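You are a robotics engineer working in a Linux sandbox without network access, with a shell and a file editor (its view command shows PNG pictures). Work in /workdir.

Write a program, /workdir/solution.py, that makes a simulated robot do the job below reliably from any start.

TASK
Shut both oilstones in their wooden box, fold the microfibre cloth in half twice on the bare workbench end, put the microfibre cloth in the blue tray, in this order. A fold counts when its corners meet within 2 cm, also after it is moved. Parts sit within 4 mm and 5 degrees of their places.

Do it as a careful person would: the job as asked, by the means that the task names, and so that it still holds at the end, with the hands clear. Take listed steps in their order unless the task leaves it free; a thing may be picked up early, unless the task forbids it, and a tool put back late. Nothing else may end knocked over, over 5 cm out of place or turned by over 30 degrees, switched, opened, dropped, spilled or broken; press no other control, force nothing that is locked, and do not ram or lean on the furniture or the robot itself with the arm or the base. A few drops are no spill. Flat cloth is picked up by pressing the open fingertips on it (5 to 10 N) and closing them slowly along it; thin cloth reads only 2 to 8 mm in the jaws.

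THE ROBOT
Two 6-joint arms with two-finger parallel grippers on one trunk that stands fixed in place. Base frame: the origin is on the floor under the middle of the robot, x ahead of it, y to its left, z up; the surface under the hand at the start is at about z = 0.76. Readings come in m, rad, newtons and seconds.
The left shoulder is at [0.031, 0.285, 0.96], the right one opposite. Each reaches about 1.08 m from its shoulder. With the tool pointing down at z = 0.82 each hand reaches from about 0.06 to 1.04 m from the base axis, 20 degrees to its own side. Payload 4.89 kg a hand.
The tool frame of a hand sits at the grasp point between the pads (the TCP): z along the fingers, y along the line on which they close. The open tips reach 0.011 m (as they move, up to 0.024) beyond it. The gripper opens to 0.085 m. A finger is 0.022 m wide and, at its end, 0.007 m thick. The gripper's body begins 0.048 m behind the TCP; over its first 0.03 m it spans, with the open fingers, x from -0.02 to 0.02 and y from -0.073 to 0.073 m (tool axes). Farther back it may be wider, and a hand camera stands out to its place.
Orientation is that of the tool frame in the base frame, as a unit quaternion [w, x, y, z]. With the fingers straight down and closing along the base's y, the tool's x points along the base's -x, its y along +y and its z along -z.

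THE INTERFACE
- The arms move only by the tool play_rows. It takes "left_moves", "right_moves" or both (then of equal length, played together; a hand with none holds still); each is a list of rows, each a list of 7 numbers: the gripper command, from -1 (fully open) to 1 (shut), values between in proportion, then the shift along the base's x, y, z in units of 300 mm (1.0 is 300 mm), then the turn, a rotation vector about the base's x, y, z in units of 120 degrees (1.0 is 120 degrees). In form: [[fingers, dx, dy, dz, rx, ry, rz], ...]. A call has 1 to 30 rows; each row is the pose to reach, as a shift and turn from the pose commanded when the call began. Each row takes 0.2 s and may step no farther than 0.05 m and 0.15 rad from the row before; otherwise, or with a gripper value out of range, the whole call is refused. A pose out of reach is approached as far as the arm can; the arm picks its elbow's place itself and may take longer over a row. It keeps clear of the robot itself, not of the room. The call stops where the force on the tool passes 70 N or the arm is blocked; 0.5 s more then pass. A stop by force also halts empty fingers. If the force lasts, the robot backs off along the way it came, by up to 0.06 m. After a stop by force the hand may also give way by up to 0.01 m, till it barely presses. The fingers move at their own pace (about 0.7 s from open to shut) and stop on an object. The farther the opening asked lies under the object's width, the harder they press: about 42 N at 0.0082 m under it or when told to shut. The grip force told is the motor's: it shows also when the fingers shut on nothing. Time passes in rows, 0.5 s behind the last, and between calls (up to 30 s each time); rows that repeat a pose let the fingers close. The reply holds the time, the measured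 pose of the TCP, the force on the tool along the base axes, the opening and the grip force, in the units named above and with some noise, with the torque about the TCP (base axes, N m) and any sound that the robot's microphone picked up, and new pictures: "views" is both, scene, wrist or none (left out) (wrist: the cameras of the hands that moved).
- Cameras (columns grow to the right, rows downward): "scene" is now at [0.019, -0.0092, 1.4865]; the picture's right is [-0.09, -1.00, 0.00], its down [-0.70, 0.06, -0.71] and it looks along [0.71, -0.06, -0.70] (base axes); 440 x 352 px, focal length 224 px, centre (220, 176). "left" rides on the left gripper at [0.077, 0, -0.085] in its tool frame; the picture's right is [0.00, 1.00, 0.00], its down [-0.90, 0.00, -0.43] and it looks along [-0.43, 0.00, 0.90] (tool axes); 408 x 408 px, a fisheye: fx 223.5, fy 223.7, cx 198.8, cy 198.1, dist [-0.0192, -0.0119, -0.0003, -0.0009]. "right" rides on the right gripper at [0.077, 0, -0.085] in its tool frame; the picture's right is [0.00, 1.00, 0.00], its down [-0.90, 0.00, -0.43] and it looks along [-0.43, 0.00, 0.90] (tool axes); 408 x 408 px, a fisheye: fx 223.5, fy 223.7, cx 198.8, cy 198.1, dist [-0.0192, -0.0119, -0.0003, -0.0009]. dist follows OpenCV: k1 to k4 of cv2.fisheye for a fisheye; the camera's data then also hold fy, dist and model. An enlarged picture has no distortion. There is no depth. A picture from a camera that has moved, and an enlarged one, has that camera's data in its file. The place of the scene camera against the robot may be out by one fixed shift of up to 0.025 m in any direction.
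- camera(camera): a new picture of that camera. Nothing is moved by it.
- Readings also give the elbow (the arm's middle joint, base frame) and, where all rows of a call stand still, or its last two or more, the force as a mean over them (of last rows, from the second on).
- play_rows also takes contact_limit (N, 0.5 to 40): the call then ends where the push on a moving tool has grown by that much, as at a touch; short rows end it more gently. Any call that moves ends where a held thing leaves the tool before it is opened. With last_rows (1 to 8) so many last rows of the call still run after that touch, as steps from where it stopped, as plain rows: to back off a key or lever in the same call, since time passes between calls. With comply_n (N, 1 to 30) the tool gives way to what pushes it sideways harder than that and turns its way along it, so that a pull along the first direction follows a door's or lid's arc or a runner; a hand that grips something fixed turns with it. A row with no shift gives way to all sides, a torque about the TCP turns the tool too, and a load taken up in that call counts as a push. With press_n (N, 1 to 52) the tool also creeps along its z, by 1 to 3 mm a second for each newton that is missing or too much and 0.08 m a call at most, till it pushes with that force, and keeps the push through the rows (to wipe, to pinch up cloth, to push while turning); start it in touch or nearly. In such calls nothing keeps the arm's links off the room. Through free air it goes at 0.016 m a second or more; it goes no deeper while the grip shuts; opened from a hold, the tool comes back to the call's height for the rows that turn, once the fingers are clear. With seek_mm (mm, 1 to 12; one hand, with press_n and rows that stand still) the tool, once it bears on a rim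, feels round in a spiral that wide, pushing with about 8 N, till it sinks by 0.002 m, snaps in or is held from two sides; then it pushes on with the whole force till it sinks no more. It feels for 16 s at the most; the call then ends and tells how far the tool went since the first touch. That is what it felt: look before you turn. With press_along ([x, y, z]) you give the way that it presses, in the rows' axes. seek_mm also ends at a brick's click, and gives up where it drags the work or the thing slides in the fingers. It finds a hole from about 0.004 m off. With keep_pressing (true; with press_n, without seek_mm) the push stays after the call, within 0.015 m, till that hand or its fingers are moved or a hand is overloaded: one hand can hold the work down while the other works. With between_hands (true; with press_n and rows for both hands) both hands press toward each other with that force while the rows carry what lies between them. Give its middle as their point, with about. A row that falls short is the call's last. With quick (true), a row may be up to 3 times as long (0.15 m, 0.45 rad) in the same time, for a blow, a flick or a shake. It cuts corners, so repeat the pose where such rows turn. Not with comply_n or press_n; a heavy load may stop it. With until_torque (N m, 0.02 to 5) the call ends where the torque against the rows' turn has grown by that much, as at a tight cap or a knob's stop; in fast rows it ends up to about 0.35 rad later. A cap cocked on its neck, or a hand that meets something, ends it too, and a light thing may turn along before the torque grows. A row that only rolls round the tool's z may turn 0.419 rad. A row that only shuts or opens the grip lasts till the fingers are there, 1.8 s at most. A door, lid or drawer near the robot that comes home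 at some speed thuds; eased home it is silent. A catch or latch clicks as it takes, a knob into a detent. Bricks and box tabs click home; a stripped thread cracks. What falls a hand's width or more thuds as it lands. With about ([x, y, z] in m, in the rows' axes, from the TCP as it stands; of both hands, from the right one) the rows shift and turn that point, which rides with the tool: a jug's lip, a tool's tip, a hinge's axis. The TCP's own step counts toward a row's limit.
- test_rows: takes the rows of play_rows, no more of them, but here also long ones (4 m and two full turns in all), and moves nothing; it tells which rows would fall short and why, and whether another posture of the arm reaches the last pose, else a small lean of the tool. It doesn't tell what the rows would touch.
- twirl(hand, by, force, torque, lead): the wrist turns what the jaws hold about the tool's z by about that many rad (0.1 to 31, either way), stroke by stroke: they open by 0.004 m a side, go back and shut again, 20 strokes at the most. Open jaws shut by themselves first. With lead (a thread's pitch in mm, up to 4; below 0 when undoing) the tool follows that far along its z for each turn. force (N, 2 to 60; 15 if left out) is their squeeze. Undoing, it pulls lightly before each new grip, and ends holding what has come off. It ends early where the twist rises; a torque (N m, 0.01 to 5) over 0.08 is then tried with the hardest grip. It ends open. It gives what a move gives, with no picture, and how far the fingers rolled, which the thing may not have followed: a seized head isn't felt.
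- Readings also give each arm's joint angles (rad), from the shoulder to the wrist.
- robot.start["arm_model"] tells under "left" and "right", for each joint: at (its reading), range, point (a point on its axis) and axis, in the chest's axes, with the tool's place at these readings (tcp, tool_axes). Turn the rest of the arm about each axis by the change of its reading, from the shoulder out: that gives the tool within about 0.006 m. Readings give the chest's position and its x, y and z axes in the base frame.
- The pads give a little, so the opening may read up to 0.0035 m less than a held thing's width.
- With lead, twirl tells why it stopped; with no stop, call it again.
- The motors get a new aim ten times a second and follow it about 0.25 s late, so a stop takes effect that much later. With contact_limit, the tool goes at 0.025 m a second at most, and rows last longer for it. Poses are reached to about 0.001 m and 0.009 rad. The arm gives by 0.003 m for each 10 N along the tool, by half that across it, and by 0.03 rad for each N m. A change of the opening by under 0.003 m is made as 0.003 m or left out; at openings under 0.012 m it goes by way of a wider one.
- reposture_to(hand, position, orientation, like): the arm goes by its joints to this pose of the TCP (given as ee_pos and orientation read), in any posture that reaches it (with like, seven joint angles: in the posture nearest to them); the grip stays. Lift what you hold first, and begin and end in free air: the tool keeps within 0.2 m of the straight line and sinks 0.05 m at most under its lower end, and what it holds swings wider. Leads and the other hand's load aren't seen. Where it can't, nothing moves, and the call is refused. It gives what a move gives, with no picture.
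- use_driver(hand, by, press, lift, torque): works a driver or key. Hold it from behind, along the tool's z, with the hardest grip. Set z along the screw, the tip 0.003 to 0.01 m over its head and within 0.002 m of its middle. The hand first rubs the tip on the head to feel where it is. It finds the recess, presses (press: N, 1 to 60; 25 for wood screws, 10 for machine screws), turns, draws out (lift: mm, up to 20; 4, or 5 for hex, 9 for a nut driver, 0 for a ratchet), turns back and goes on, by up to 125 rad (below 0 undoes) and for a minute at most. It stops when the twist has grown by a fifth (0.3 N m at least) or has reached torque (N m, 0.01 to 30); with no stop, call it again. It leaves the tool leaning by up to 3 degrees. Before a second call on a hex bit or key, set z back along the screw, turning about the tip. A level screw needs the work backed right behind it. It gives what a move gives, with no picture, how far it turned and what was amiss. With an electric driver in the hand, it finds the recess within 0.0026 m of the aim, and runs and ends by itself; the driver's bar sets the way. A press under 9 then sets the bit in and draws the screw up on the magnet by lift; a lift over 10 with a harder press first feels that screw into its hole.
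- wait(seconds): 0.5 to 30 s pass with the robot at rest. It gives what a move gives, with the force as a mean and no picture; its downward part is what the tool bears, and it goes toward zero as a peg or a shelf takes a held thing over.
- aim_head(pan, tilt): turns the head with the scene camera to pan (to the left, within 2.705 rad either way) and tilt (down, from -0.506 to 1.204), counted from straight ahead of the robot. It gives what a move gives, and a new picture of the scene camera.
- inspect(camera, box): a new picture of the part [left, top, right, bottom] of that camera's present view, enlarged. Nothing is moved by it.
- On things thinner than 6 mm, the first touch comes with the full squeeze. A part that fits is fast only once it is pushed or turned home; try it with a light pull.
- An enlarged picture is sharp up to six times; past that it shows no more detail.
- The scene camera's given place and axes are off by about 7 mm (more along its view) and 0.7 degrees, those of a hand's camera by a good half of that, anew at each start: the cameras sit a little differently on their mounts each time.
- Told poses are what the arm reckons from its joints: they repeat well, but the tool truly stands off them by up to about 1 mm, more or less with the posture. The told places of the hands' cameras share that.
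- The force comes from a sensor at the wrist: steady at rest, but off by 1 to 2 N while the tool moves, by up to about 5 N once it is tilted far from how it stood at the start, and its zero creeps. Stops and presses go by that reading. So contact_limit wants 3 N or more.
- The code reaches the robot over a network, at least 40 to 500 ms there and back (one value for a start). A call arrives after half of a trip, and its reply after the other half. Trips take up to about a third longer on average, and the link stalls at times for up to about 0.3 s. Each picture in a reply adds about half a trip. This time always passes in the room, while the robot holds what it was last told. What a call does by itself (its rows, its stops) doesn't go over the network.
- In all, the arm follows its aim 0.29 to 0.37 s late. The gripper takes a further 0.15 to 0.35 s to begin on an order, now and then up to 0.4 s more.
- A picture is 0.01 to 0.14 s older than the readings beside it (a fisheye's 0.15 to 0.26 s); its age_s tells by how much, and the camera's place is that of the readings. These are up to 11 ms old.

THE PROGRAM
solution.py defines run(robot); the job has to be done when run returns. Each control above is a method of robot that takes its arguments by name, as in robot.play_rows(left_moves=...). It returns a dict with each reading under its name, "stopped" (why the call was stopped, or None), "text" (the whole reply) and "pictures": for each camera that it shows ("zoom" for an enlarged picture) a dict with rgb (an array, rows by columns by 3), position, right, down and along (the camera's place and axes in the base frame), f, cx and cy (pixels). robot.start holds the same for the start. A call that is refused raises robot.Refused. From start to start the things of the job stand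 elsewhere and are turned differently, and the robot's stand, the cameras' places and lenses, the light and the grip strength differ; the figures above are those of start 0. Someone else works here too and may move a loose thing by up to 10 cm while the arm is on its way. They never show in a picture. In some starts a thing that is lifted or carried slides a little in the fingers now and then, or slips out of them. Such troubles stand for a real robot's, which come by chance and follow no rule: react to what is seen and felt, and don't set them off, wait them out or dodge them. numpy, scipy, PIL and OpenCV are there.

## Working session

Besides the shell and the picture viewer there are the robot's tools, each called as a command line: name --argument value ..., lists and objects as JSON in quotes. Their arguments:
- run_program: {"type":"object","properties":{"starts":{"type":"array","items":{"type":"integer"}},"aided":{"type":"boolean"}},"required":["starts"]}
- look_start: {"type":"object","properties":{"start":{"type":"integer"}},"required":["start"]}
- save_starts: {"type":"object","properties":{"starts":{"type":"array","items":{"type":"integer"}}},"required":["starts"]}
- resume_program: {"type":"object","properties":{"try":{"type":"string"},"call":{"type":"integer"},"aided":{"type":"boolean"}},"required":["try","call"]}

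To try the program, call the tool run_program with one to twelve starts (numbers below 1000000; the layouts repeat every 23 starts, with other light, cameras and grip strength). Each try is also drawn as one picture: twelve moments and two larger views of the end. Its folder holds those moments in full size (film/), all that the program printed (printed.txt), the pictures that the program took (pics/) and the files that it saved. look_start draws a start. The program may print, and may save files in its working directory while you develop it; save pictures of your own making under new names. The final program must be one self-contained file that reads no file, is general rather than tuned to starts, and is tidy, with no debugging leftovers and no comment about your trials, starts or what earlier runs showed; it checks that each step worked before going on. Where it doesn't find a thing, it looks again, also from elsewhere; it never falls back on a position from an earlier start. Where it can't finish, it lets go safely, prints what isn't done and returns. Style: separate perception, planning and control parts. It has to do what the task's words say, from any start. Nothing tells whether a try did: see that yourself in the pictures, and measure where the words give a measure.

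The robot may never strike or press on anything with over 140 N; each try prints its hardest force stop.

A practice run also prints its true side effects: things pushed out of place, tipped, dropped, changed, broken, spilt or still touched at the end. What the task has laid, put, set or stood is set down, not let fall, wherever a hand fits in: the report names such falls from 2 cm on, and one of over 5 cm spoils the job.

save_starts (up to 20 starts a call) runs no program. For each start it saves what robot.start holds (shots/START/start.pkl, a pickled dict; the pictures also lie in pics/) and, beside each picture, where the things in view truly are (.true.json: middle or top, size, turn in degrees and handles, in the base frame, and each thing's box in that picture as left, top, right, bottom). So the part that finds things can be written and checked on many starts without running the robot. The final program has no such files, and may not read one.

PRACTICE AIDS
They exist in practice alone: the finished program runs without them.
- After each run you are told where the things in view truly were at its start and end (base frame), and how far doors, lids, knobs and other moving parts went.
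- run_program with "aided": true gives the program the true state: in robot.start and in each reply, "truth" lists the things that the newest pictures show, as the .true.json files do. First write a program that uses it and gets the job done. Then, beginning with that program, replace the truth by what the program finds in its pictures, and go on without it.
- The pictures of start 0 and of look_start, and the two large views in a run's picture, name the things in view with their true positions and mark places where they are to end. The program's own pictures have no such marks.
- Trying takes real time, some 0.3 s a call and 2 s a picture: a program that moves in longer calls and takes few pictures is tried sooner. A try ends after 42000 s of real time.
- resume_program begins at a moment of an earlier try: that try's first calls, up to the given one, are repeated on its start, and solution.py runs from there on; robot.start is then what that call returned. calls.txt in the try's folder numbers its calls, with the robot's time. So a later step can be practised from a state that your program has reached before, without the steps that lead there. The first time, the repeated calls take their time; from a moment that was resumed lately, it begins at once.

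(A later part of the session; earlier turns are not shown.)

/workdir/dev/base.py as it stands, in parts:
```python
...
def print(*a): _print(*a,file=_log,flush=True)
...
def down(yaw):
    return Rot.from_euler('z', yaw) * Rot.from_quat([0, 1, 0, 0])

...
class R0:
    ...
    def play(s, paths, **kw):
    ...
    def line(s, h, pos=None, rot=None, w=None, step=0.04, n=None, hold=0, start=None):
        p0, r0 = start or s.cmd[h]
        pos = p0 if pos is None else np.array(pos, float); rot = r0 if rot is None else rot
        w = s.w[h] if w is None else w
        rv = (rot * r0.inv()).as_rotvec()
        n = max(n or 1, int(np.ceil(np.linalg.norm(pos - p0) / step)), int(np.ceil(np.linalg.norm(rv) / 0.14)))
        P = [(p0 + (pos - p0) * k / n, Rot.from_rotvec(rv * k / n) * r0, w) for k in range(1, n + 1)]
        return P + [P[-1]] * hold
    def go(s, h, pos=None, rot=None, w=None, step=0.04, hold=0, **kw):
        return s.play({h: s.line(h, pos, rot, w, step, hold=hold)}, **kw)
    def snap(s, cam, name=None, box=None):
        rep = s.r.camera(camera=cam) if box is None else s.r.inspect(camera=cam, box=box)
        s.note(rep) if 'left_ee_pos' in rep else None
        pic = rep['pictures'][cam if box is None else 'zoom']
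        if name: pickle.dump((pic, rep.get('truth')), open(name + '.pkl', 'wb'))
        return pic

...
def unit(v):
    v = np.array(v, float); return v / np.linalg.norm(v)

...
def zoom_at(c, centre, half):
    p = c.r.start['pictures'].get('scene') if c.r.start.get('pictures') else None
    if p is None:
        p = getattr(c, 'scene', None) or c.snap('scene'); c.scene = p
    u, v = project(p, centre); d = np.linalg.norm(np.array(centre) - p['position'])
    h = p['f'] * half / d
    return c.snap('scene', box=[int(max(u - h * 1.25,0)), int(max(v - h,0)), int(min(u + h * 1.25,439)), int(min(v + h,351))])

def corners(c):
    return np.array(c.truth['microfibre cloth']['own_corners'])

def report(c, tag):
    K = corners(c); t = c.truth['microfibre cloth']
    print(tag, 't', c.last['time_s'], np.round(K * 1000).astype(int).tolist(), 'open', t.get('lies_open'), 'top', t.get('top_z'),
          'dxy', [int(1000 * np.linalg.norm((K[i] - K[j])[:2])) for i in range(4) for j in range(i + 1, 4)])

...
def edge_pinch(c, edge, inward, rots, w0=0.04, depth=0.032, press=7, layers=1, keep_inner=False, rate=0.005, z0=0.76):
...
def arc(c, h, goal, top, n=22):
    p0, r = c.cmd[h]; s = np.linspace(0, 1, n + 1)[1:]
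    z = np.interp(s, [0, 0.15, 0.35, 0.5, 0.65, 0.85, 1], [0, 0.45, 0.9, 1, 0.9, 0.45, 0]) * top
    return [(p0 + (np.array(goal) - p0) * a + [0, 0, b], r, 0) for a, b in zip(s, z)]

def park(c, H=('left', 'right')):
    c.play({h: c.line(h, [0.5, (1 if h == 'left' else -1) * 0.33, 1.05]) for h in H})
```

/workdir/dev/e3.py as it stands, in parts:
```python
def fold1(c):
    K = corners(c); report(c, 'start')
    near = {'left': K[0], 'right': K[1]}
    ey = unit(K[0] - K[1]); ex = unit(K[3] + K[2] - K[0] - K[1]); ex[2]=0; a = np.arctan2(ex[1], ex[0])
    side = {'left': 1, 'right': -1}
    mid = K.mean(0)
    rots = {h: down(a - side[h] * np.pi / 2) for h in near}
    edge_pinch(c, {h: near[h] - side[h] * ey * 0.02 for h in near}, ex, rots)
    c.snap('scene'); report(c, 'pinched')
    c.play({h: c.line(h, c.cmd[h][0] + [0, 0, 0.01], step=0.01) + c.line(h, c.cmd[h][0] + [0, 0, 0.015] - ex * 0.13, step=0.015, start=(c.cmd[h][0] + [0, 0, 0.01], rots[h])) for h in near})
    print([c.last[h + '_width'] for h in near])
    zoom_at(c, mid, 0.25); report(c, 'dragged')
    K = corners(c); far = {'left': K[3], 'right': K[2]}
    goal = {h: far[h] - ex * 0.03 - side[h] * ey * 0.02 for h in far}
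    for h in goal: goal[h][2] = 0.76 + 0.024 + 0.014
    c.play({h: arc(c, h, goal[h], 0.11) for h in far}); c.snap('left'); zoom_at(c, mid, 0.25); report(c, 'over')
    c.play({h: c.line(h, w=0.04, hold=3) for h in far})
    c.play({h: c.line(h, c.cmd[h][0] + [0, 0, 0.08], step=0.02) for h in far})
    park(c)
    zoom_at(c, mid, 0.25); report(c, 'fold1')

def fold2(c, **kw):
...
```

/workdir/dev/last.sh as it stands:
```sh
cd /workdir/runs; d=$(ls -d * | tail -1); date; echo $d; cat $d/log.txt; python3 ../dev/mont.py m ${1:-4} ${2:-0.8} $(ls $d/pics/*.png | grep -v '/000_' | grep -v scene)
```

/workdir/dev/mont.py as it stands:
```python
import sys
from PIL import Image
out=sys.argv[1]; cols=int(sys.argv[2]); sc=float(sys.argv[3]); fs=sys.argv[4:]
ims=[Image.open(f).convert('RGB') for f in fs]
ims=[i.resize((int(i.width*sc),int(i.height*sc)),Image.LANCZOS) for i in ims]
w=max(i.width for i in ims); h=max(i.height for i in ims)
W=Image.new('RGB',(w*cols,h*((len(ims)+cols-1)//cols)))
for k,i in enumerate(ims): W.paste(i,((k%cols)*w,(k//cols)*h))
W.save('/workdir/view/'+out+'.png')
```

run_program --starts '[17]' --aided true

```text
start 17: the program ran to its end; ended at 78 s after 45 calls; force stops 0; side effects: none; picture: runs/008_start17/film.png
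truly, at the start (base frame, m): wooden box middle [0.897, -0.082, 0.769], turned 92.0 degrees; long oilstone middle [0.651, -0.268, 0.776], turned -85.0 degrees; short oilstone middle [0.658, -0.371, 0.776], turned -85.0 degrees; wooden lid middle [0.753, -0.308, 0.775], turned -89.0 degrees; microfibre cloth middle [0.705, 0.196, 0.763], its own corners [[0.533, 0.359, 0.763], [0.544, 0.036, 0.764], [0.867, 0.04, 0.763], [0.856, 0.362, 0.765]], 100% lying open; bare workbench end top [0.71, -0.04, 0.76], turned -90.0 degrees; hone tray top [0.703, -0.316, 0.764], turned -87.0 degrees; blue tray middle [0.703, -0.316, 0.77], turned -87.0 degrees
truly, at the end (base frame, m): wooden box middle [0.897, -0.082, 0.769], turned 92.0 degrees; long oilstone middle [0.898, -0.112, 0.78], turned -88.0 degrees; short oilstone middle [0.894, -0.037, 0.78], turned -88.0 degrees; wooden lid middle [0.897, -0.082, 0.789], turned -88.0 degrees; microfibre cloth middle [0.705, 0.196, 0.763], its own corners [[0.533, 0.359, 0.763], [0.544, 0.036, 0.764], [0.867, 0.04, 0.763], [0.856, 0.362, 0.765]], 100% lying open; bare workbench end top [0.71, -0.04, 0.76], turned -90.0 degrees; hone tray top [0.703, -0.316, 0.764], turned -87.0 degrees; blue tray middle [0.703, -0.316, 0.77], turned -87.0 degrees; charger clip jaw middle [0.81, 0.42, 0.772], turned to -0.0 degrees (shut 0.0, open 22.0); charger clip middle [0.811, 0.417, 0.766], turned -80.0 degrees; charger lead middle [0.782, 0.533, 0.786]
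truly, parts that move: charger clip jaw turns from 0 (shut) to 22 (open) degrees: -0 at the start, -0 to -0 on the way, -0 at the end
```

```bash
bash /workdir/dev/last.sh 5 0.8 | sed "s/'size[^]]*], //g; s/, 'box'[^]]*]//g; s/'name': //g"
```

```text
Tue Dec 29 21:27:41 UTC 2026
008_start17
long oilstone grip 0.04 34.7 [0.651, -0.268, 0.8005] [-0.5, 0.8, 0.1]
lifted 0.04 [-0.4, 0.0, -2.6] [0.0, -0.07, 0.0]
{'long oilstone', 'centre': [0.651, -0.268, 0.825], 'yaw': -85.0, 'tilt': 0, 'foot_top_z': [0.813, 0.837]} [0.6508, -0.268, 0.85]
above [0.898, -0.1117, 0.8204] [-0.4, -0.2, -1.8] {'long oilstone', 'centre': [0.898, -0.112, 0.796], 'yaw': -88.0, 'tilt': 0, 'foot_top_z': [0.784, 0.808]}
down [0.8985, -0.1116, 0.8045] [-1.0, 0.0, -0.4] [-0.01, -0.06, -0.01] stopped in row 12 (right hand): the force on the tool changed by as much as was asked; the commanded pose now lies on the row's line, as far along as the tool got
{'long oilstone', 'centre': [0.898, -0.112, 0.78], 'yaw': -88.0, 'tilt': 0, 'foot_top_z': [0.768, 0.792]} {'wooden box', 'centre': [0.897, -0.082, 0.769], 'yaw': 92.0, 'tilt': 0, 'foot_top_z': [0.76, 0.778]}
{'long oilstone', 'centre': [0.898, -0.112, 0.78], 'yaw': -88.0, 'tilt': 0, 'foot_top_z': [0.768, 0.792]} {'wooden box', 'centre': [0.897, -0.082, 0.769], 'yaw': 92.0, 'tilt': 0, 'foot_top_z': [0.76, 0.778]}
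short oilstone grip 0.04 33.8 [0.6574, -0.3712, 0.8] [-0.2, -0.3, 0.0]
lifted 0.04 [-0.4, -0.1, -1.4] [0.01, -0.06, 0.0]
{'short oilstone', 'centre': [0.657, -0.371, 0.826], 'yaw': -85.0, 'tilt': 0, 'foot_top_z': [0.814, 0.838]} [0.6573, -0.3711, 0.8497]
above [0.8944, -0.0371, 0.8204] [-0.5, -0.1, -1.1] {'short oilstone', 'centre': [0.894, -0.037, 0.793], 'yaw': -88.0, 'tilt': 3, 'foot_top_z': [0.78, 0.806]}
down [0.8955, -0.0375, 0.8149] [-0.8, -0.7, -0.3] [-0.01, -0.07, -0.01] stopped in row 6 (right hand): the force on the tool changed by as much as was asked; the commanded pose now lies on the row's line, as far along as the tool got
{'short oilstone', 'centre': [0.896, -0.037, 0.787], 'yaw': -88.0, 'tilt': 3, 'foot_top_z': [0.774, 0.801]} {'wooden box', 'centre': [0.897, -0.082, 0.769], 'yaw': 92.0, 'tilt': 0, 'foot_top_z': [0.76, 0.778]}
{'short oilstone', 'centre': [0.895, -0.037, 0.78], 'yaw': -88.0, 'tilt': 0, 'foot_top_z': [0.768, 0.792]} {'wooden box', 'centre': [0.897, -0.082, 0.769], 'yaw': 92.0, 'tilt': 0, 'foot_top_z': [0.76, 0.778]}
wooden lid grip 0.054 34.7 [0.7524, -0.3077, 0.7925] [-1.9, -0.3, 3.9]
lifted 0.054 [-0.4, 0.1, -1.2] [-0.03, -0.05, -0.01]
{'wooden lid', 'centre': [0.752, -0.308, 0.833], 'yaw': -89.0, 'tilt': 0, 'foot_top_z': [0.822, 0.845]} [0.7523, -0.3077, 0.8502]
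above [0.8967, -0.0819, 0.8238] [-0.7, -0.1, -0.8] {'wooden lid', 'centre': [0.897, -0.082, 0.801], 'yaw': -88.0, 'tilt': 0, 'foot_top_z': [0.789, 0.813]}
down [0.8967, -0.0818, 0.8123] [-0.8, 0.2, 1.1] [-0.01, -0.07, 0.02] stopped in row 10 (right hand): the force on the tool changed by as much as was asked; the commanded pose now lies on the row's line, as far along as the tool got
{'wooden lid', 'centre': [0.897, -0.082, 0.79], 'yaw': -88.0, 'tilt': 0, 'foot_top_z': [0.778, 0.801]} {'wooden box', 'centre': [0.897, -0.082, 0.769], 'yaw': 92.0, 'tilt': 0, 'foot_top_z': [0.76, 0.778]}
{'wooden lid', 'centre': [0.897, -0.082, 0.789], 'yaw': -88.0, 'tilt': 0, 'foot_top_z': [0.778, 0.801]} {'wooden box', 'centre': [0.897, -0.082, 0.769], 'yaw': 92.0, 'tilt': 0, 'foot_top_z': [0.76, 0.778]}
```

View /workdir/view/m.png

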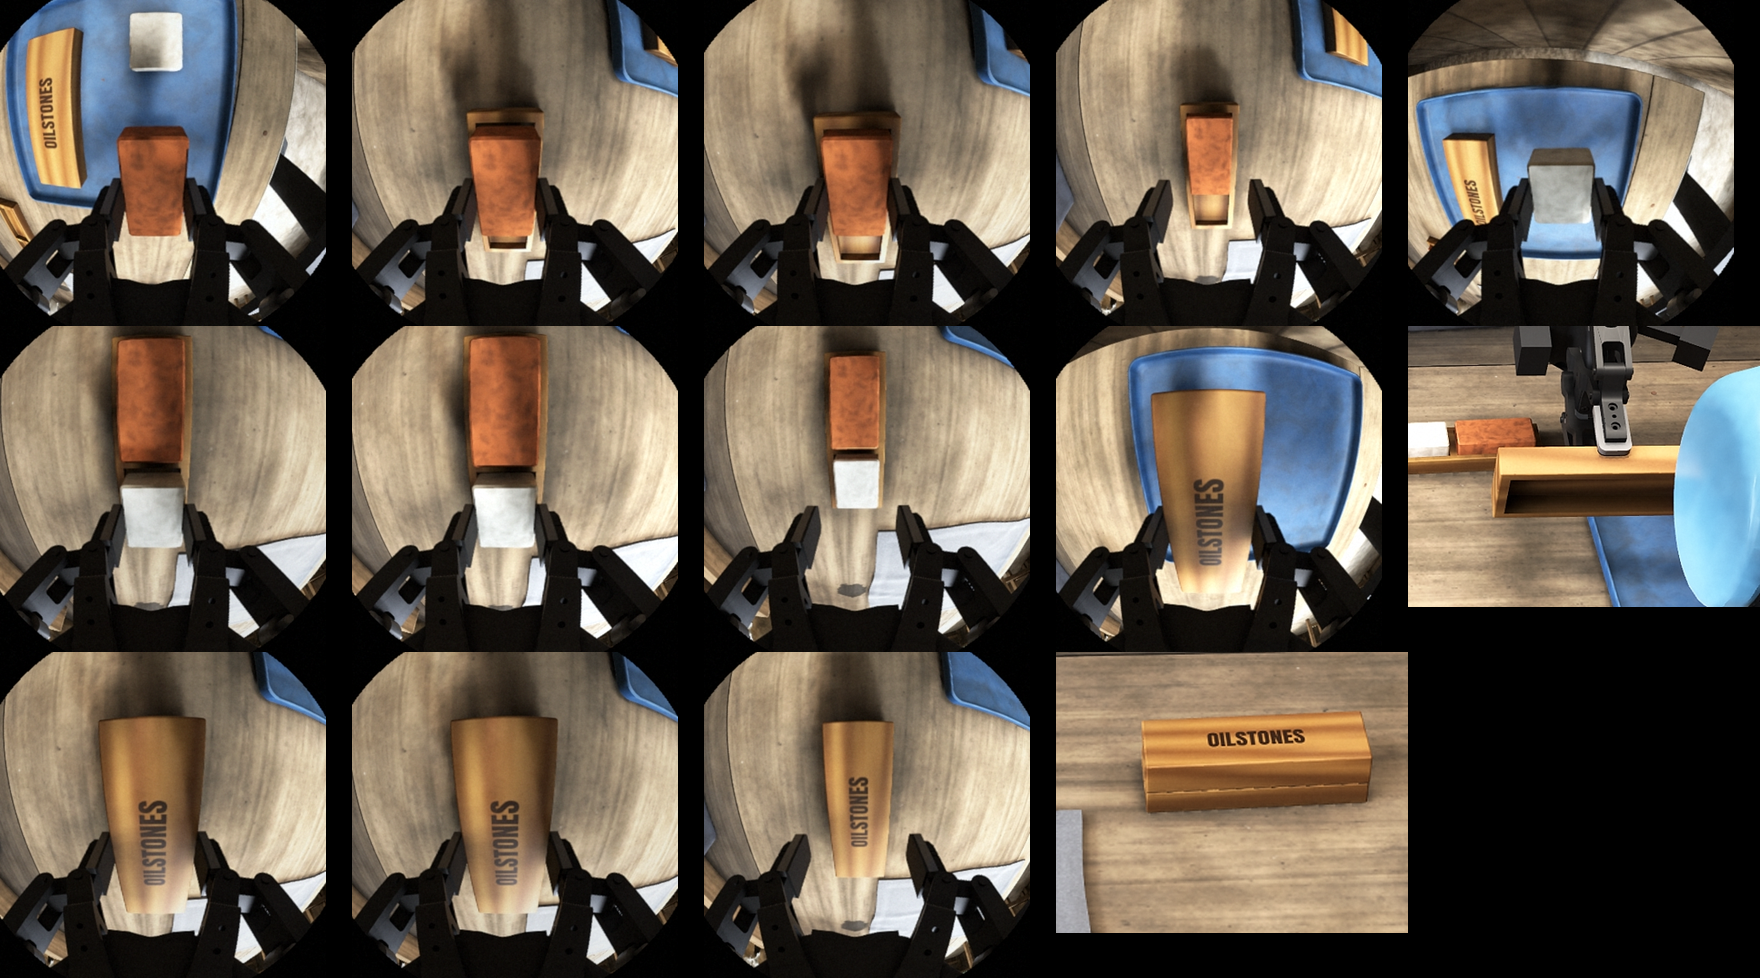

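```bash
cd /workdir; python3 - <<'E'
s=open('dev/e3.py').read()
s=s[:s.index('def run')]
s=s.replace("- ex * 0.13, step","- ex * np.clip(K[2][0]-0.80,0.02,0.14), step")
open('dev/folds.py','w').write(s)
E
cat > dev/e6.py <<'E'
def pat(c, h, p, r, f=5):
    c.go(h, [p[0], p[1], 0.84], r, w=0)
    c.go(h, [p[0], p[1], 0.81], step=0.01)
    rep = c.go(h, [p[0], p[1], 0.78], step=0.004, contact_limit=f); print('pat', rep[h+'_ee_pos'], rep[h+'_wrist_force'])
    c.go(h, [p[0], p[1], 0.84], step=0.02)

def run(robot):
    c = R0(robot)
    c.scene = c.snap('scene')
    fold1(c)
    K = corners(c)
    pat(c, 'left', K[0] + [-0.012, -0.012, 0], down(0)); c.snap('scene'); report(c, 'pat')
    fold2(c)
E
cat dev/base.py dev/folds.py dev/e6.py > solution.py
```

```text
(no output)
```

resume_program --try "runs/008_start17" --call 45 --aided true

```text
start 17: the program ran to its end; ended at 153 s after 36 calls; force stops 0; side effects: none; picture: runs/009_start17/film.png
truly, at the start (base frame, m): wooden box middle [0.897, -0.082, 0.769], turned 92.0 degrees; long oilstone middle [0.651, -0.268, 0.776], turned -85.0 degrees; short oilstone middle [0.658, -0.371, 0.776], turned -85.0 degrees; wooden lid middle [0.753, -0.308, 0.775], turned -89.0 degrees; microfibre cloth middle [0.705, 0.196, 0.763], its own corners [[0.533, 0.359, 0.763], [0.544, 0.036, 0.764], [0.867, 0.04, 0.763], [0.856, 0.362, 0.765]], 100% lying open; bare workbench end top [0.71, -0.04, 0.76], turned -90.0 degrees; hone tray top [0.703, -0.316, 0.764], turned -87.0 degrees; blue tray middle [0.703, -0.316, 0.77], turned -87.0 degrees
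truly, at the end (base frame, m): wooden box middle [0.897, -0.082, 0.769], turned 92.0 degrees; wooden lid middle [0.897, -0.082, 0.789], turned -88.0 degrees; microfibre cloth middle [0.696, 0.268, 0.772], its own corners [[0.771, 0.353, 0.771], [0.766, 0.354, 0.777], [0.772, 0.346, 0.783], [0.768, 0.352, 0.764]], 27% lying open; bare workbench end top [0.71, -0.04, 0.76], turned -90.0 degrees; hone tray top [0.703, -0.316, 0.764], turned -87.0 degrees; blue tray middle [0.703, -0.316, 0.77], turned -87.0 degrees; charger clip jaw middle [0.81, 0.42, 0.772], turned to -0.0 degrees (shut 0.0, open 22.0); charger clip middle [0.811, 0.417, 0.766], turned -80.0 degrees; charger lead middle [0.782, 0.533, 0.786]
truly, parts that move: charger clip jaw turns from 0 (shut) to 22 (open) degrees: -0 at the start, -0 to -0 on the way, -0 at the end
```

```bash
bash /workdir/dev/last.sh 5 0.8; tail -3 /workdir/runs/009*/calls.txt
```

```text
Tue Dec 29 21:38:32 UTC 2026
009_start17
start t 77.8 [[533, 359, 763], [544, 36, 764], [867, 40, 763], [856, 362, 765]] open 1.0 top 0.766 dxy [323, 461, 323, 323, 451, 322]
touch left [0.5463, 0.3393, 0.7857] [-0.2, 0.1, 1.8] layer mm 3.4
touch right [0.5558, 0.0565, 0.7856] [-1.1, -0.5, 2.5] layer mm 3.3
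pinched left [0.5475, 0.3396, 0.7866] [1.3, 0.5, 8.8] 0.0044 35.5 None
pinched right [0.5568, 0.0567, 0.7863] [1.3, 1.2, 5.9] 0.0078 13.9 None
pinched t 97.9 [[545, 359, 766], [555, 38, 765], [852, 41, 763], [838, 364, 765]] open 0.99 top 0.776 dxy [321, 442, 293, 297, 431, 323]
[0.0044, 0.0078]
dragged t 100.4 [[477, 358, 778], [486, 37, 777], [782, 41, 763], [768, 364, 765]] open 0.98 top 0.788 dxy [321, 439, 291, 296, 431, 323]
over t 106.0 [[735, 362, 774], [747, 41, 774], [785, 41, 763], [767, 364, 765]] open 0.53 top 0.787 dxy [321, 324, 32, 38, 323, 323]
fold1 t 113.8 [[767, 364, 776], [780, 43, 771], [785, 41, 763], [767, 364, 765]] open 0.53 top 0.778 dxy [321, 323, 0, 5, 321, 323]
pat [0.7542, 0.352, 0.7906] [0.0, 0.3, 2.3]
pat t 122.4 [[769, 365, 774], [780, 43, 771], [785, 41, 763], [768, 364, 765]] open 0.53 top 0.778 dxy [322, 324, 1, 5, 321, 323]
touch left [0.7115, 0.0508, 0.7886] [-0.2, 0.5, 2.1] layer mm 6.3
pinched left [0.7121, 0.0509, 0.7892] [1.5, 2.5, 7.7] 0.0081 16.9 None
pinched2 t 139.5 [[771, 348, 774], [771, 27, 769], [772, 26, 763], [770, 348, 765]] open 0.51 top 0.785 dxy [320, 322, 1, 1, 321, 322]
up2 t 141.8 [[771, 349, 774], [763, 92, 841], [760, 86, 832], [770, 348, 765]] open 0.42 top 0.86 dxy [257, 263, 1, 6, 256, 262]
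0.0081
over2 t 146.2 [[770, 355, 774], [757, 292, 803], [751, 278, 795], [769, 354, 765]] open 0.26 top 0.817 dxy [64, 79, 1, 15, 63, 78]
fold2 t 152.7 [[771, 353, 771], [766, 354, 777], [772, 346, 783], [768, 352, 764]] open 0.27 top 0.797 dxy [5, 7, 3, 10, 2, 7]
79 150.4 s camera
80 152.7 s play_rows
81 152.8 s inspect
```

View /workdir/view/m.png

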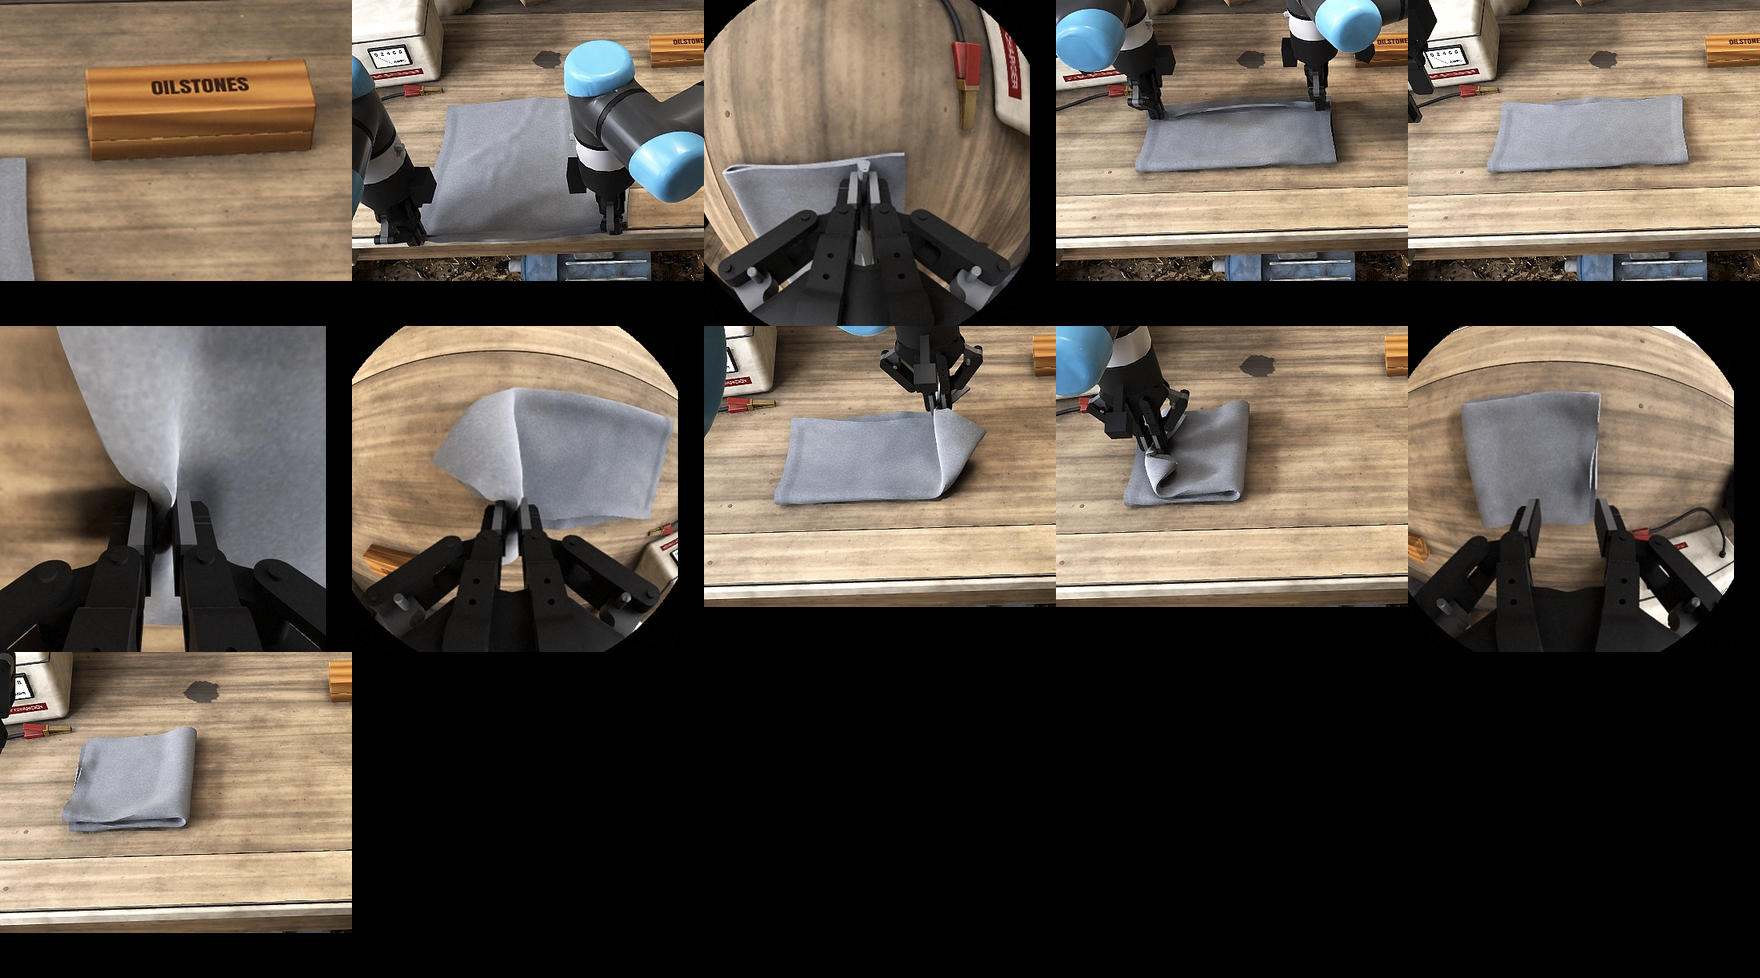

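```bash
cd /workdir; cat > dev/e7.py <<'E'
def run(robot):
    c = R0(robot); h = 'right'
    c.scene = c.snap('scene'); report(c, 'start')
    K = corners(c); ctr = np.array(c.truth['microfibre cloth']['centre'])
    a = np.radians(2); ex = np.array([np.cos(a), np.sin(a), 0]); ey = np.array([-ex[1], ex[0], 0])
    edge = ctr - ey * 0.078
    edge_pinch(c, {h: edge}, ey, {h: down(a)}, layers=5, w0=0.05, depth=0.04)
    c.snap('scene'); report(c, 'pinched')
    p0 = c.cmd[h][0]
    T = np.array(c.truth['blue tray']['centre']); T[2] = 0.764
    P = c.line(h, [p0[0], p0[1] - 0.05, 0.815], step=0.012)
    P += c.line(h, [T[0], T[1] + 0.20, 0.83], step=0.015, start=P[-1][:2])
    c.play({h: P}); zoom_at(c, c.cmd[h][0] + [0, 0.06, -0.04], 0.17); report(c, 'drag'); print(c.last['right_width'])
    c.go(h, [T[0], T[1] + 0.06, 0.83], step=0.012); c.snap('scene'); c.snap(h); report(c, 'rim')
    P = c.line(h, [T[0], T[1] - 0.0, 0.82], step=0.012)
    P += c.line(h, [T[0], T[1] - 0.055, 0.805], step=0.012, start=P[-1][:2])
    c.play({h: P}); c.snap('scene'); c.snap(h); report(c, 'laid')
    c.go(h, w=0.05, hold=3)
    c.go(h, c.cmd[h][0] + [0, 0, 0.08], step=0.02)
    c.snap(h)
    c.go(h, [0.45, -0.35, 1.05])
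    zoom_at(c, T, 0.15); report(c, 'end'); print(c.truth['microfibre cloth'], c.truth['blue tray'])
E
cat dev/base.py dev/e7.py > solution.py
```

```text
(no output)
```

resume_program --try "runs/009_start17" --call 81 --aided true

```text
start 17: the program ran to its end; ended at 188 s after 19 calls; force stops 0; side effects: none; picture: runs/010_start17/film.png
truly, at the start (base frame, m): wooden box middle [0.897, -0.082, 0.769], turned 92.0 degrees; long oilstone middle [0.651, -0.268, 0.776], turned -85.0 degrees; short oilstone middle [0.658, -0.371, 0.776], turned -85.0 degrees; wooden lid middle [0.753, -0.308, 0.775], turned -89.0 degrees; microfibre cloth middle [0.705, 0.196, 0.763], its own corners [[0.533, 0.359, 0.763], [0.544, 0.036, 0.764], [0.867, 0.04, 0.763], [0.856, 0.362, 0.765]], 100% lying open; bare workbench end top [0.71, -0.04, 0.76], turned -90.0 degrees; hone tray top [0.703, -0.316, 0.764], turned -87.0 degrees; blue tray middle [0.703, -0.316, 0.77], turned -87.0 degrees
truly, at the end (base frame, m): wooden box middle [0.897, -0.082, 0.769], turned 92.0 degrees; wooden lid middle [0.897, -0.082, 0.789], turned -88.0 degrees; microfibre cloth middle [0.701, -0.304, 0.777], its own corners [[0.778, -0.22, 0.776], [0.772, -0.221, 0.78], [0.778, -0.232, 0.787], [0.775, -0.221, 0.768]], 26% lying open; bare workbench end top [0.71, -0.04, 0.76], turned -90.0 degrees; hone tray top [0.703, -0.316, 0.764], turned -87.0 degrees; blue tray middle [0.703, -0.316, 0.77], turned -87.0 degrees; charger clip jaw middle [0.81, 0.42, 0.772], turned to -0.0 degrees (shut 0.0, open 22.0); charger clip middle [0.811, 0.417, 0.766], turned -80.0 degrees; charger lead middle [0.782, 0.533, 0.786]
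truly, parts that move: charger clip jaw turns from 0 (shut) to 22 (open) degrees: -0 at the start, -0 to -0 on the way, -0 at the end
```

```bash
bash /workdir/dev/last.sh 3 1.1
```

```text
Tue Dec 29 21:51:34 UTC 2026
010_start17
start t 152.8 [[771, 353, 771], [766, 354, 777], [772, 346, 783], [768, 352, 764]] open 0.27 top 0.797 dxy [5, 7, 3, 10, 2, 7]
touch right [0.6985, 0.2048, 0.7927] [-1.0, -0.6, 2.0] layer mm 12.2
pinched right [0.6986, 0.2058, 0.7948] [0.6, 1.4, 7.4] 0.0107 35.0 None
pinched t 168.1 [[773, 336, 772], [768, 337, 777], [773, 328, 783], [771, 336, 764]] open 0.24 top 0.799 dxy [5, 8, 2, 10, 3, 8]
drag t 173.9 [[779, 5, 772], [773, 6, 777], [779, -3, 783], [777, 4, 764]] open 0.23 top 0.824 dxy [6, 8, 2, 10, 4, 7]
0.0104
rim t 177.4 [[778, -132, 771], [773, -132, 775], [779, -140, 782], [776, -133, 763]] open 0.23 top 0.824 dxy [5, 8, 2, 10, 3, 7]
laid t 180.9 [[780, -240, 776], [773, -241, 780], [779, -251, 787], [776, -241, 768]] open 0.24 top 0.804 dxy [7, 11, 4, 11, 3, 10]
end t 187.8 [[778, -220, 776], [772, -221, 780], [778, -232, 787], [775, -221, 768]] open 0.26 top 0.802 dxy [6, 12, 3, 12, 3, 11]
{'name': 'microfibre cloth', 'centre': [0.701, -0.304, 0.777], 'corners': [[0.789, -0.381, 0.784], [0.778, -0.22, 0.776], [0.619, -0.232, 0.776], [0.624, -0.382, 0.779]], 'top_z': 0.802, 'own_corners': [[0.778, -0.22, 0.776], [0.772, -0.221, 0.78], [0.778, -0.232, 0.787], [0.775, -0.221, 0.768]], 'lies_open': 0.26} {'name': 'blue tray', 'centre': [0.703, -0.316, 0.77], 'size': [0.235, 0.235, 0.02], 'yaw': -87.0, 'tilt': 0, 'foot_top_z': [0.76, 0.78]}
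```

View /workdir/view/m.png

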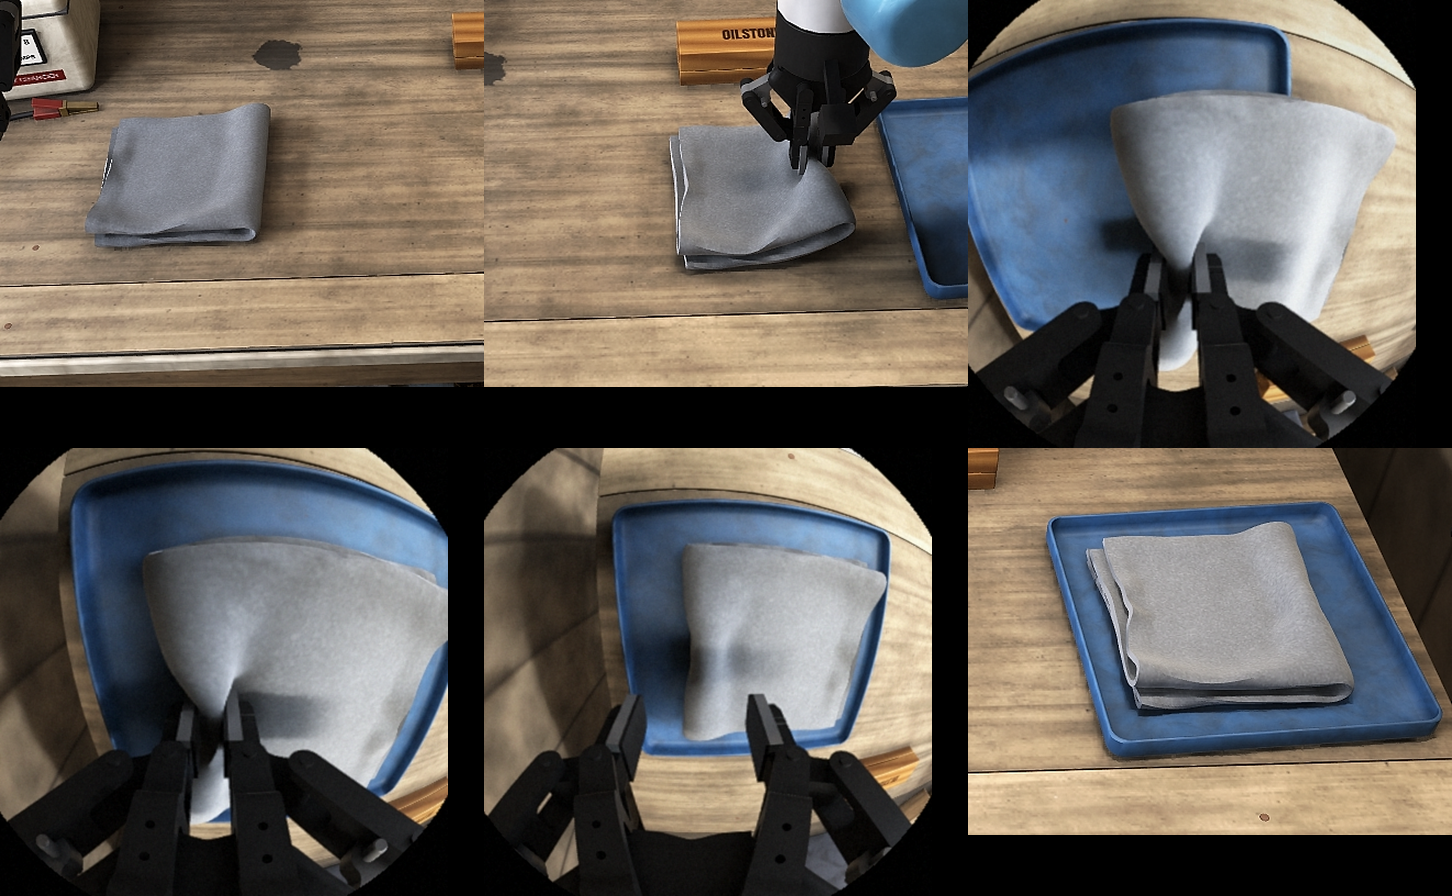

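```bash
cd /workdir; cat > dev/e8.py <<'E'
def fold1(c, inset=0.06, short=0.03, **kw):
    K = corners(c); report(c, 'start')
    near = {'left': K[0], 'right': K[1]}
    ey = unit(K[0] - K[1]); ex = unit(K[3] + K[2] - K[0] - K[1]); ex[2]=0; a = np.arctan2(ex[1], ex[0])
    side = {'left': 1, 'right': -1}
    mid = K.mean(0)
    rots = {h: down(a + side[h] * np.pi / 2) for h in near}
    edge_pinch(c, {h: near[h] - side[h] * ey * inset for h in near}, ex, rots, **kw)
    c.snap('left'); c.snap('right'); c.snap('scene'); report(c, 'pinched')
    c.play({h: c.line(h, c.cmd[h][0] + [0, 0, 0.01], step=0.01) + c.line(h, c.cmd[h][0] + [0, 0, 0.015] - ex * np.clip(K[2][0]-0.76,0.02,0.14), step=0.015, start=(c.cmd[h][0] + [0, 0, 0.01], rots[h])) for h in near})
    print([c.last[h + '_width'] for h in near], [c.last[h + '_ee_pos'] for h in near])
    zoom_at(c, mid, 0.25); report(c, 'dragged')
    K = corners(c); far = {'left': K[3], 'right': K[2]}
    goal = {h: far[h] - ex * short - side[h] * ey * inset for h in far}
    for h in goal: goal[h][2] = 0.76 + 0.024 + 0.014
    P = {h: arc(c, h, goal[h], 0.11) for h in far}
    c.play({h: P[h][:16] for h in P}); c.snap('left'); c.snap('right')
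    c.play({h: P[h][16:] for h in P}); zoom_at(c, mid, 0.25); report(c, 'over'); print([c.last[h + '_ee_pos'] for h in near])
    c.play({h: c.line(h, w=0.04, hold=1) for h in far})
    c.play({h: c.line(h, c.cmd[h][0] + [0, 0, 0.08], step=0.02) for h in far})
    park(c)
    zoom_at(c, mid, 0.25); report(c, 'fold1')

def fold2(c, short=0.025, at=0.07, **kw):
    K = corners(c); mid = K.mean(0)
    R = (K[1] + K[2]) / 2; L = (K[0] + K[3]) / 2
    ey = unit((L - R) * [1, 1, 0]); ex = np.array([ey[1], -ey[0], 0]); a = np.arctan2(ex[1], ex[0])
    edge_pinch(c, {'left': R - ex * at}, ey, {'left': down(a)}, layers=2, **kw)
    c.snap('scene'); report(c, 'pinched2')
    K = corners(c); L = (K[0] + K[3]) / 2
    goal = L - ex * at - ey * short; goal[2] = 0.76 + 0.024 + 0.022
    P = arc(c, 'left', goal, 0.10)
    c.play({'left': P[:13]}); c.snap('left'); report(c, 'up2'); print(c.last['left_width'])
    c.play({'left': P[13:]}); zoom_at(c, mid - ex * 0.08, 0.2); report(c, 'over2'); print(c.last['left_ee_pos'])
    c.go('left', w=0.04, hold=1)
    c.go('left', c.cmd['left'][0] + [0, 0, 0.08], step=0.02)
    park(c, ['left'])
    zoom_at(c, L - ex * 0.06 - ey * 0.06, 0.1); report(c, 'fold2')

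def run(robot):
    c = R0(robot)
    c.scene = c.snap('scene')
    fold1(c, rate=0.008); fold2(c, rate=0.008, at=0.08)
E
cat dev/base.py dev/e8.py > solution.py
```

```text
(no output)
```

run_program --starts '[6]' --aided true

```text
start 6: the program ran to its end; ended at 58 s after 33 calls; force stops 0; side effects: none; picture: runs/011_start6/film.png
truly, at the start (base frame, m): wooden box middle [0.911, -0.178, 0.769], turned -90.0 degrees; long oilstone middle [0.592, -0.269, 0.776], turned -85.0 degrees; short oilstone middle [0.6, -0.372, 0.776], turned -85.0 degrees; wooden lid middle [0.695, -0.308, 0.775], turned -89.0 degrees; microfibre cloth middle [0.683, 0.15, 0.763], its own corners [[0.513, 0.315, 0.763], [0.52, -0.009, 0.764], [0.843, -0.008, 0.763], [0.836, 0.315, 0.765]], 100% lying open; bare workbench end top [0.71, -0.04, 0.76], turned -90.0 degrees; hone tray top [0.645, -0.316, 0.764], turned -87.0 degrees; blue tray middle [0.645, -0.316, 0.77], turned -87.0 degrees
truly, at the end (base frame, m): wooden box middle [0.911, -0.178, 0.769], turned -90.0 degrees; long oilstone middle [0.592, -0.269, 0.776], turned -85.0 degrees; short oilstone middle [0.6, -0.372, 0.776], turned -85.0 degrees; wooden lid middle [0.695, -0.308, 0.775], turned -89.0 degrees; microfibre cloth middle [0.663, 0.222, 0.772], its own corners [[0.744, 0.299, 0.769], [0.736, 0.309, 0.776], [0.741, 0.298, 0.782], [0.735, 0.302, 0.764]], 27% lying open; bare workbench end top [0.71, -0.04, 0.76], turned -90.0 degrees; hone tray top [0.645, -0.316, 0.764], turned -87.0 degrees; blue tray middle [0.645, -0.316, 0.77], turned -87.0 degrees; charger clip jaw middle [0.81, 0.42, 0.772], turned to -0.0 degrees (shut 0.0, open 22.0); charger clip middle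 [0.811, 0.417, 0.766], turned -80.0 degrees; charger lead middle [0.782, 0.533, 0.786]
truly, parts that move: charger clip jaw turns from 0 (shut) to 22 (open) degrees: -0 at the start, -0 to -0 on the way, -0 at the end
```

```bash
bash /workdir/dev/last.sh 5 0.8
```

```text
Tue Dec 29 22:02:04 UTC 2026
011_start6
start t 0.0 [[513, 315, 763], [520, -9, 764], [843, -8, 763], [836, 315, 765]] open 1.0 top 0.766 dxy [324, 461, 322, 323, 452, 323]
touch left [0.5268, 0.2551, 0.786] [-0.4, 0.1, 1.8] layer mm 3.7
touch right [0.5303, 0.0512, 0.7862] [0.4, 0.1, 2.8] layer mm 3.9
pinched left [0.528, 0.2546, 0.7866] [0.4, 0.2, 6.8] 0.004 29.7 None
pinched right [0.532, 0.0517, 0.7873] [1.9, 0.1, 7.1] 0.0088 3.1 None
pinched t 18.7 [[502, 300, 776], [509, 9, 767], [829, -9, 763], [820, 314, 765]] open 0.98 top 0.776 dxy [291, 449, 318, 320, 435, 323]
[0.004, 0.0048] [[0.4439, 0.2551, 0.7981], [0.4473, 0.0512, 0.8]]
dragged t 21.5 [[420, 303, 779], [426, 15, 758], [739, -13, 763], [737, 310, 765]] open 0.97 top 0.784 dxy [288, 449, 317, 314, 428, 323]
over t 27.8 [[700, 303, 786], [677, 17, 777], [743, -12, 763], [738, 306, 765]] open 0.52 top 0.786 dxy [286, 317, 38, 72, 295, 318]
[[0.7072, 0.2502, 0.795], [0.7061, 0.0461, 0.7959]]
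fold1 t 34.4 [[745, 305, 771], [739, -11, 769], [742, -13, 763], [737, 309, 765]] open 0.53 top 0.778 dxy [316, 318, 8, 3, 320, 322]
touch left [0.6595, 0.0004, 0.7882] [-0.2, -0.1, 2.2] layer mm 5.9
pinched left [0.6599, 0.0009, 0.7893] [0.6, 1.9, 6.6] 0.0067 22.3 None
pinched2 t 45.8 [[744, 292, 771], [729, -27, 769], [732, -27, 763], [736, 295, 765]] open 0.5 top 0.783 dxy [319, 319, 8, 3, 322, 322]
up2 t 49.3 [[744, 292, 771], [731, 134, 873], [730, 128, 869], [736, 296, 765]] open 0.3 top 0.883 dxy [158, 164, 8, 6, 162, 168]
0.0067
over2 t 52.0 [[744, 299, 770], [727, 254, 812], [726, 243, 808], [736, 302, 765]] open 0.25 top 0.813 dxy [48, 58, 8, 11, 48, 59]
[0.6599, 0.2684, 0.8027]
fold2 t 57.4 [[744, 299, 769], [736, 309, 776], [741, 298, 782], [735, 302, 764]] open 0.27 top 0.796 dxy [12, 3, 9, 12, 7, 7]
```

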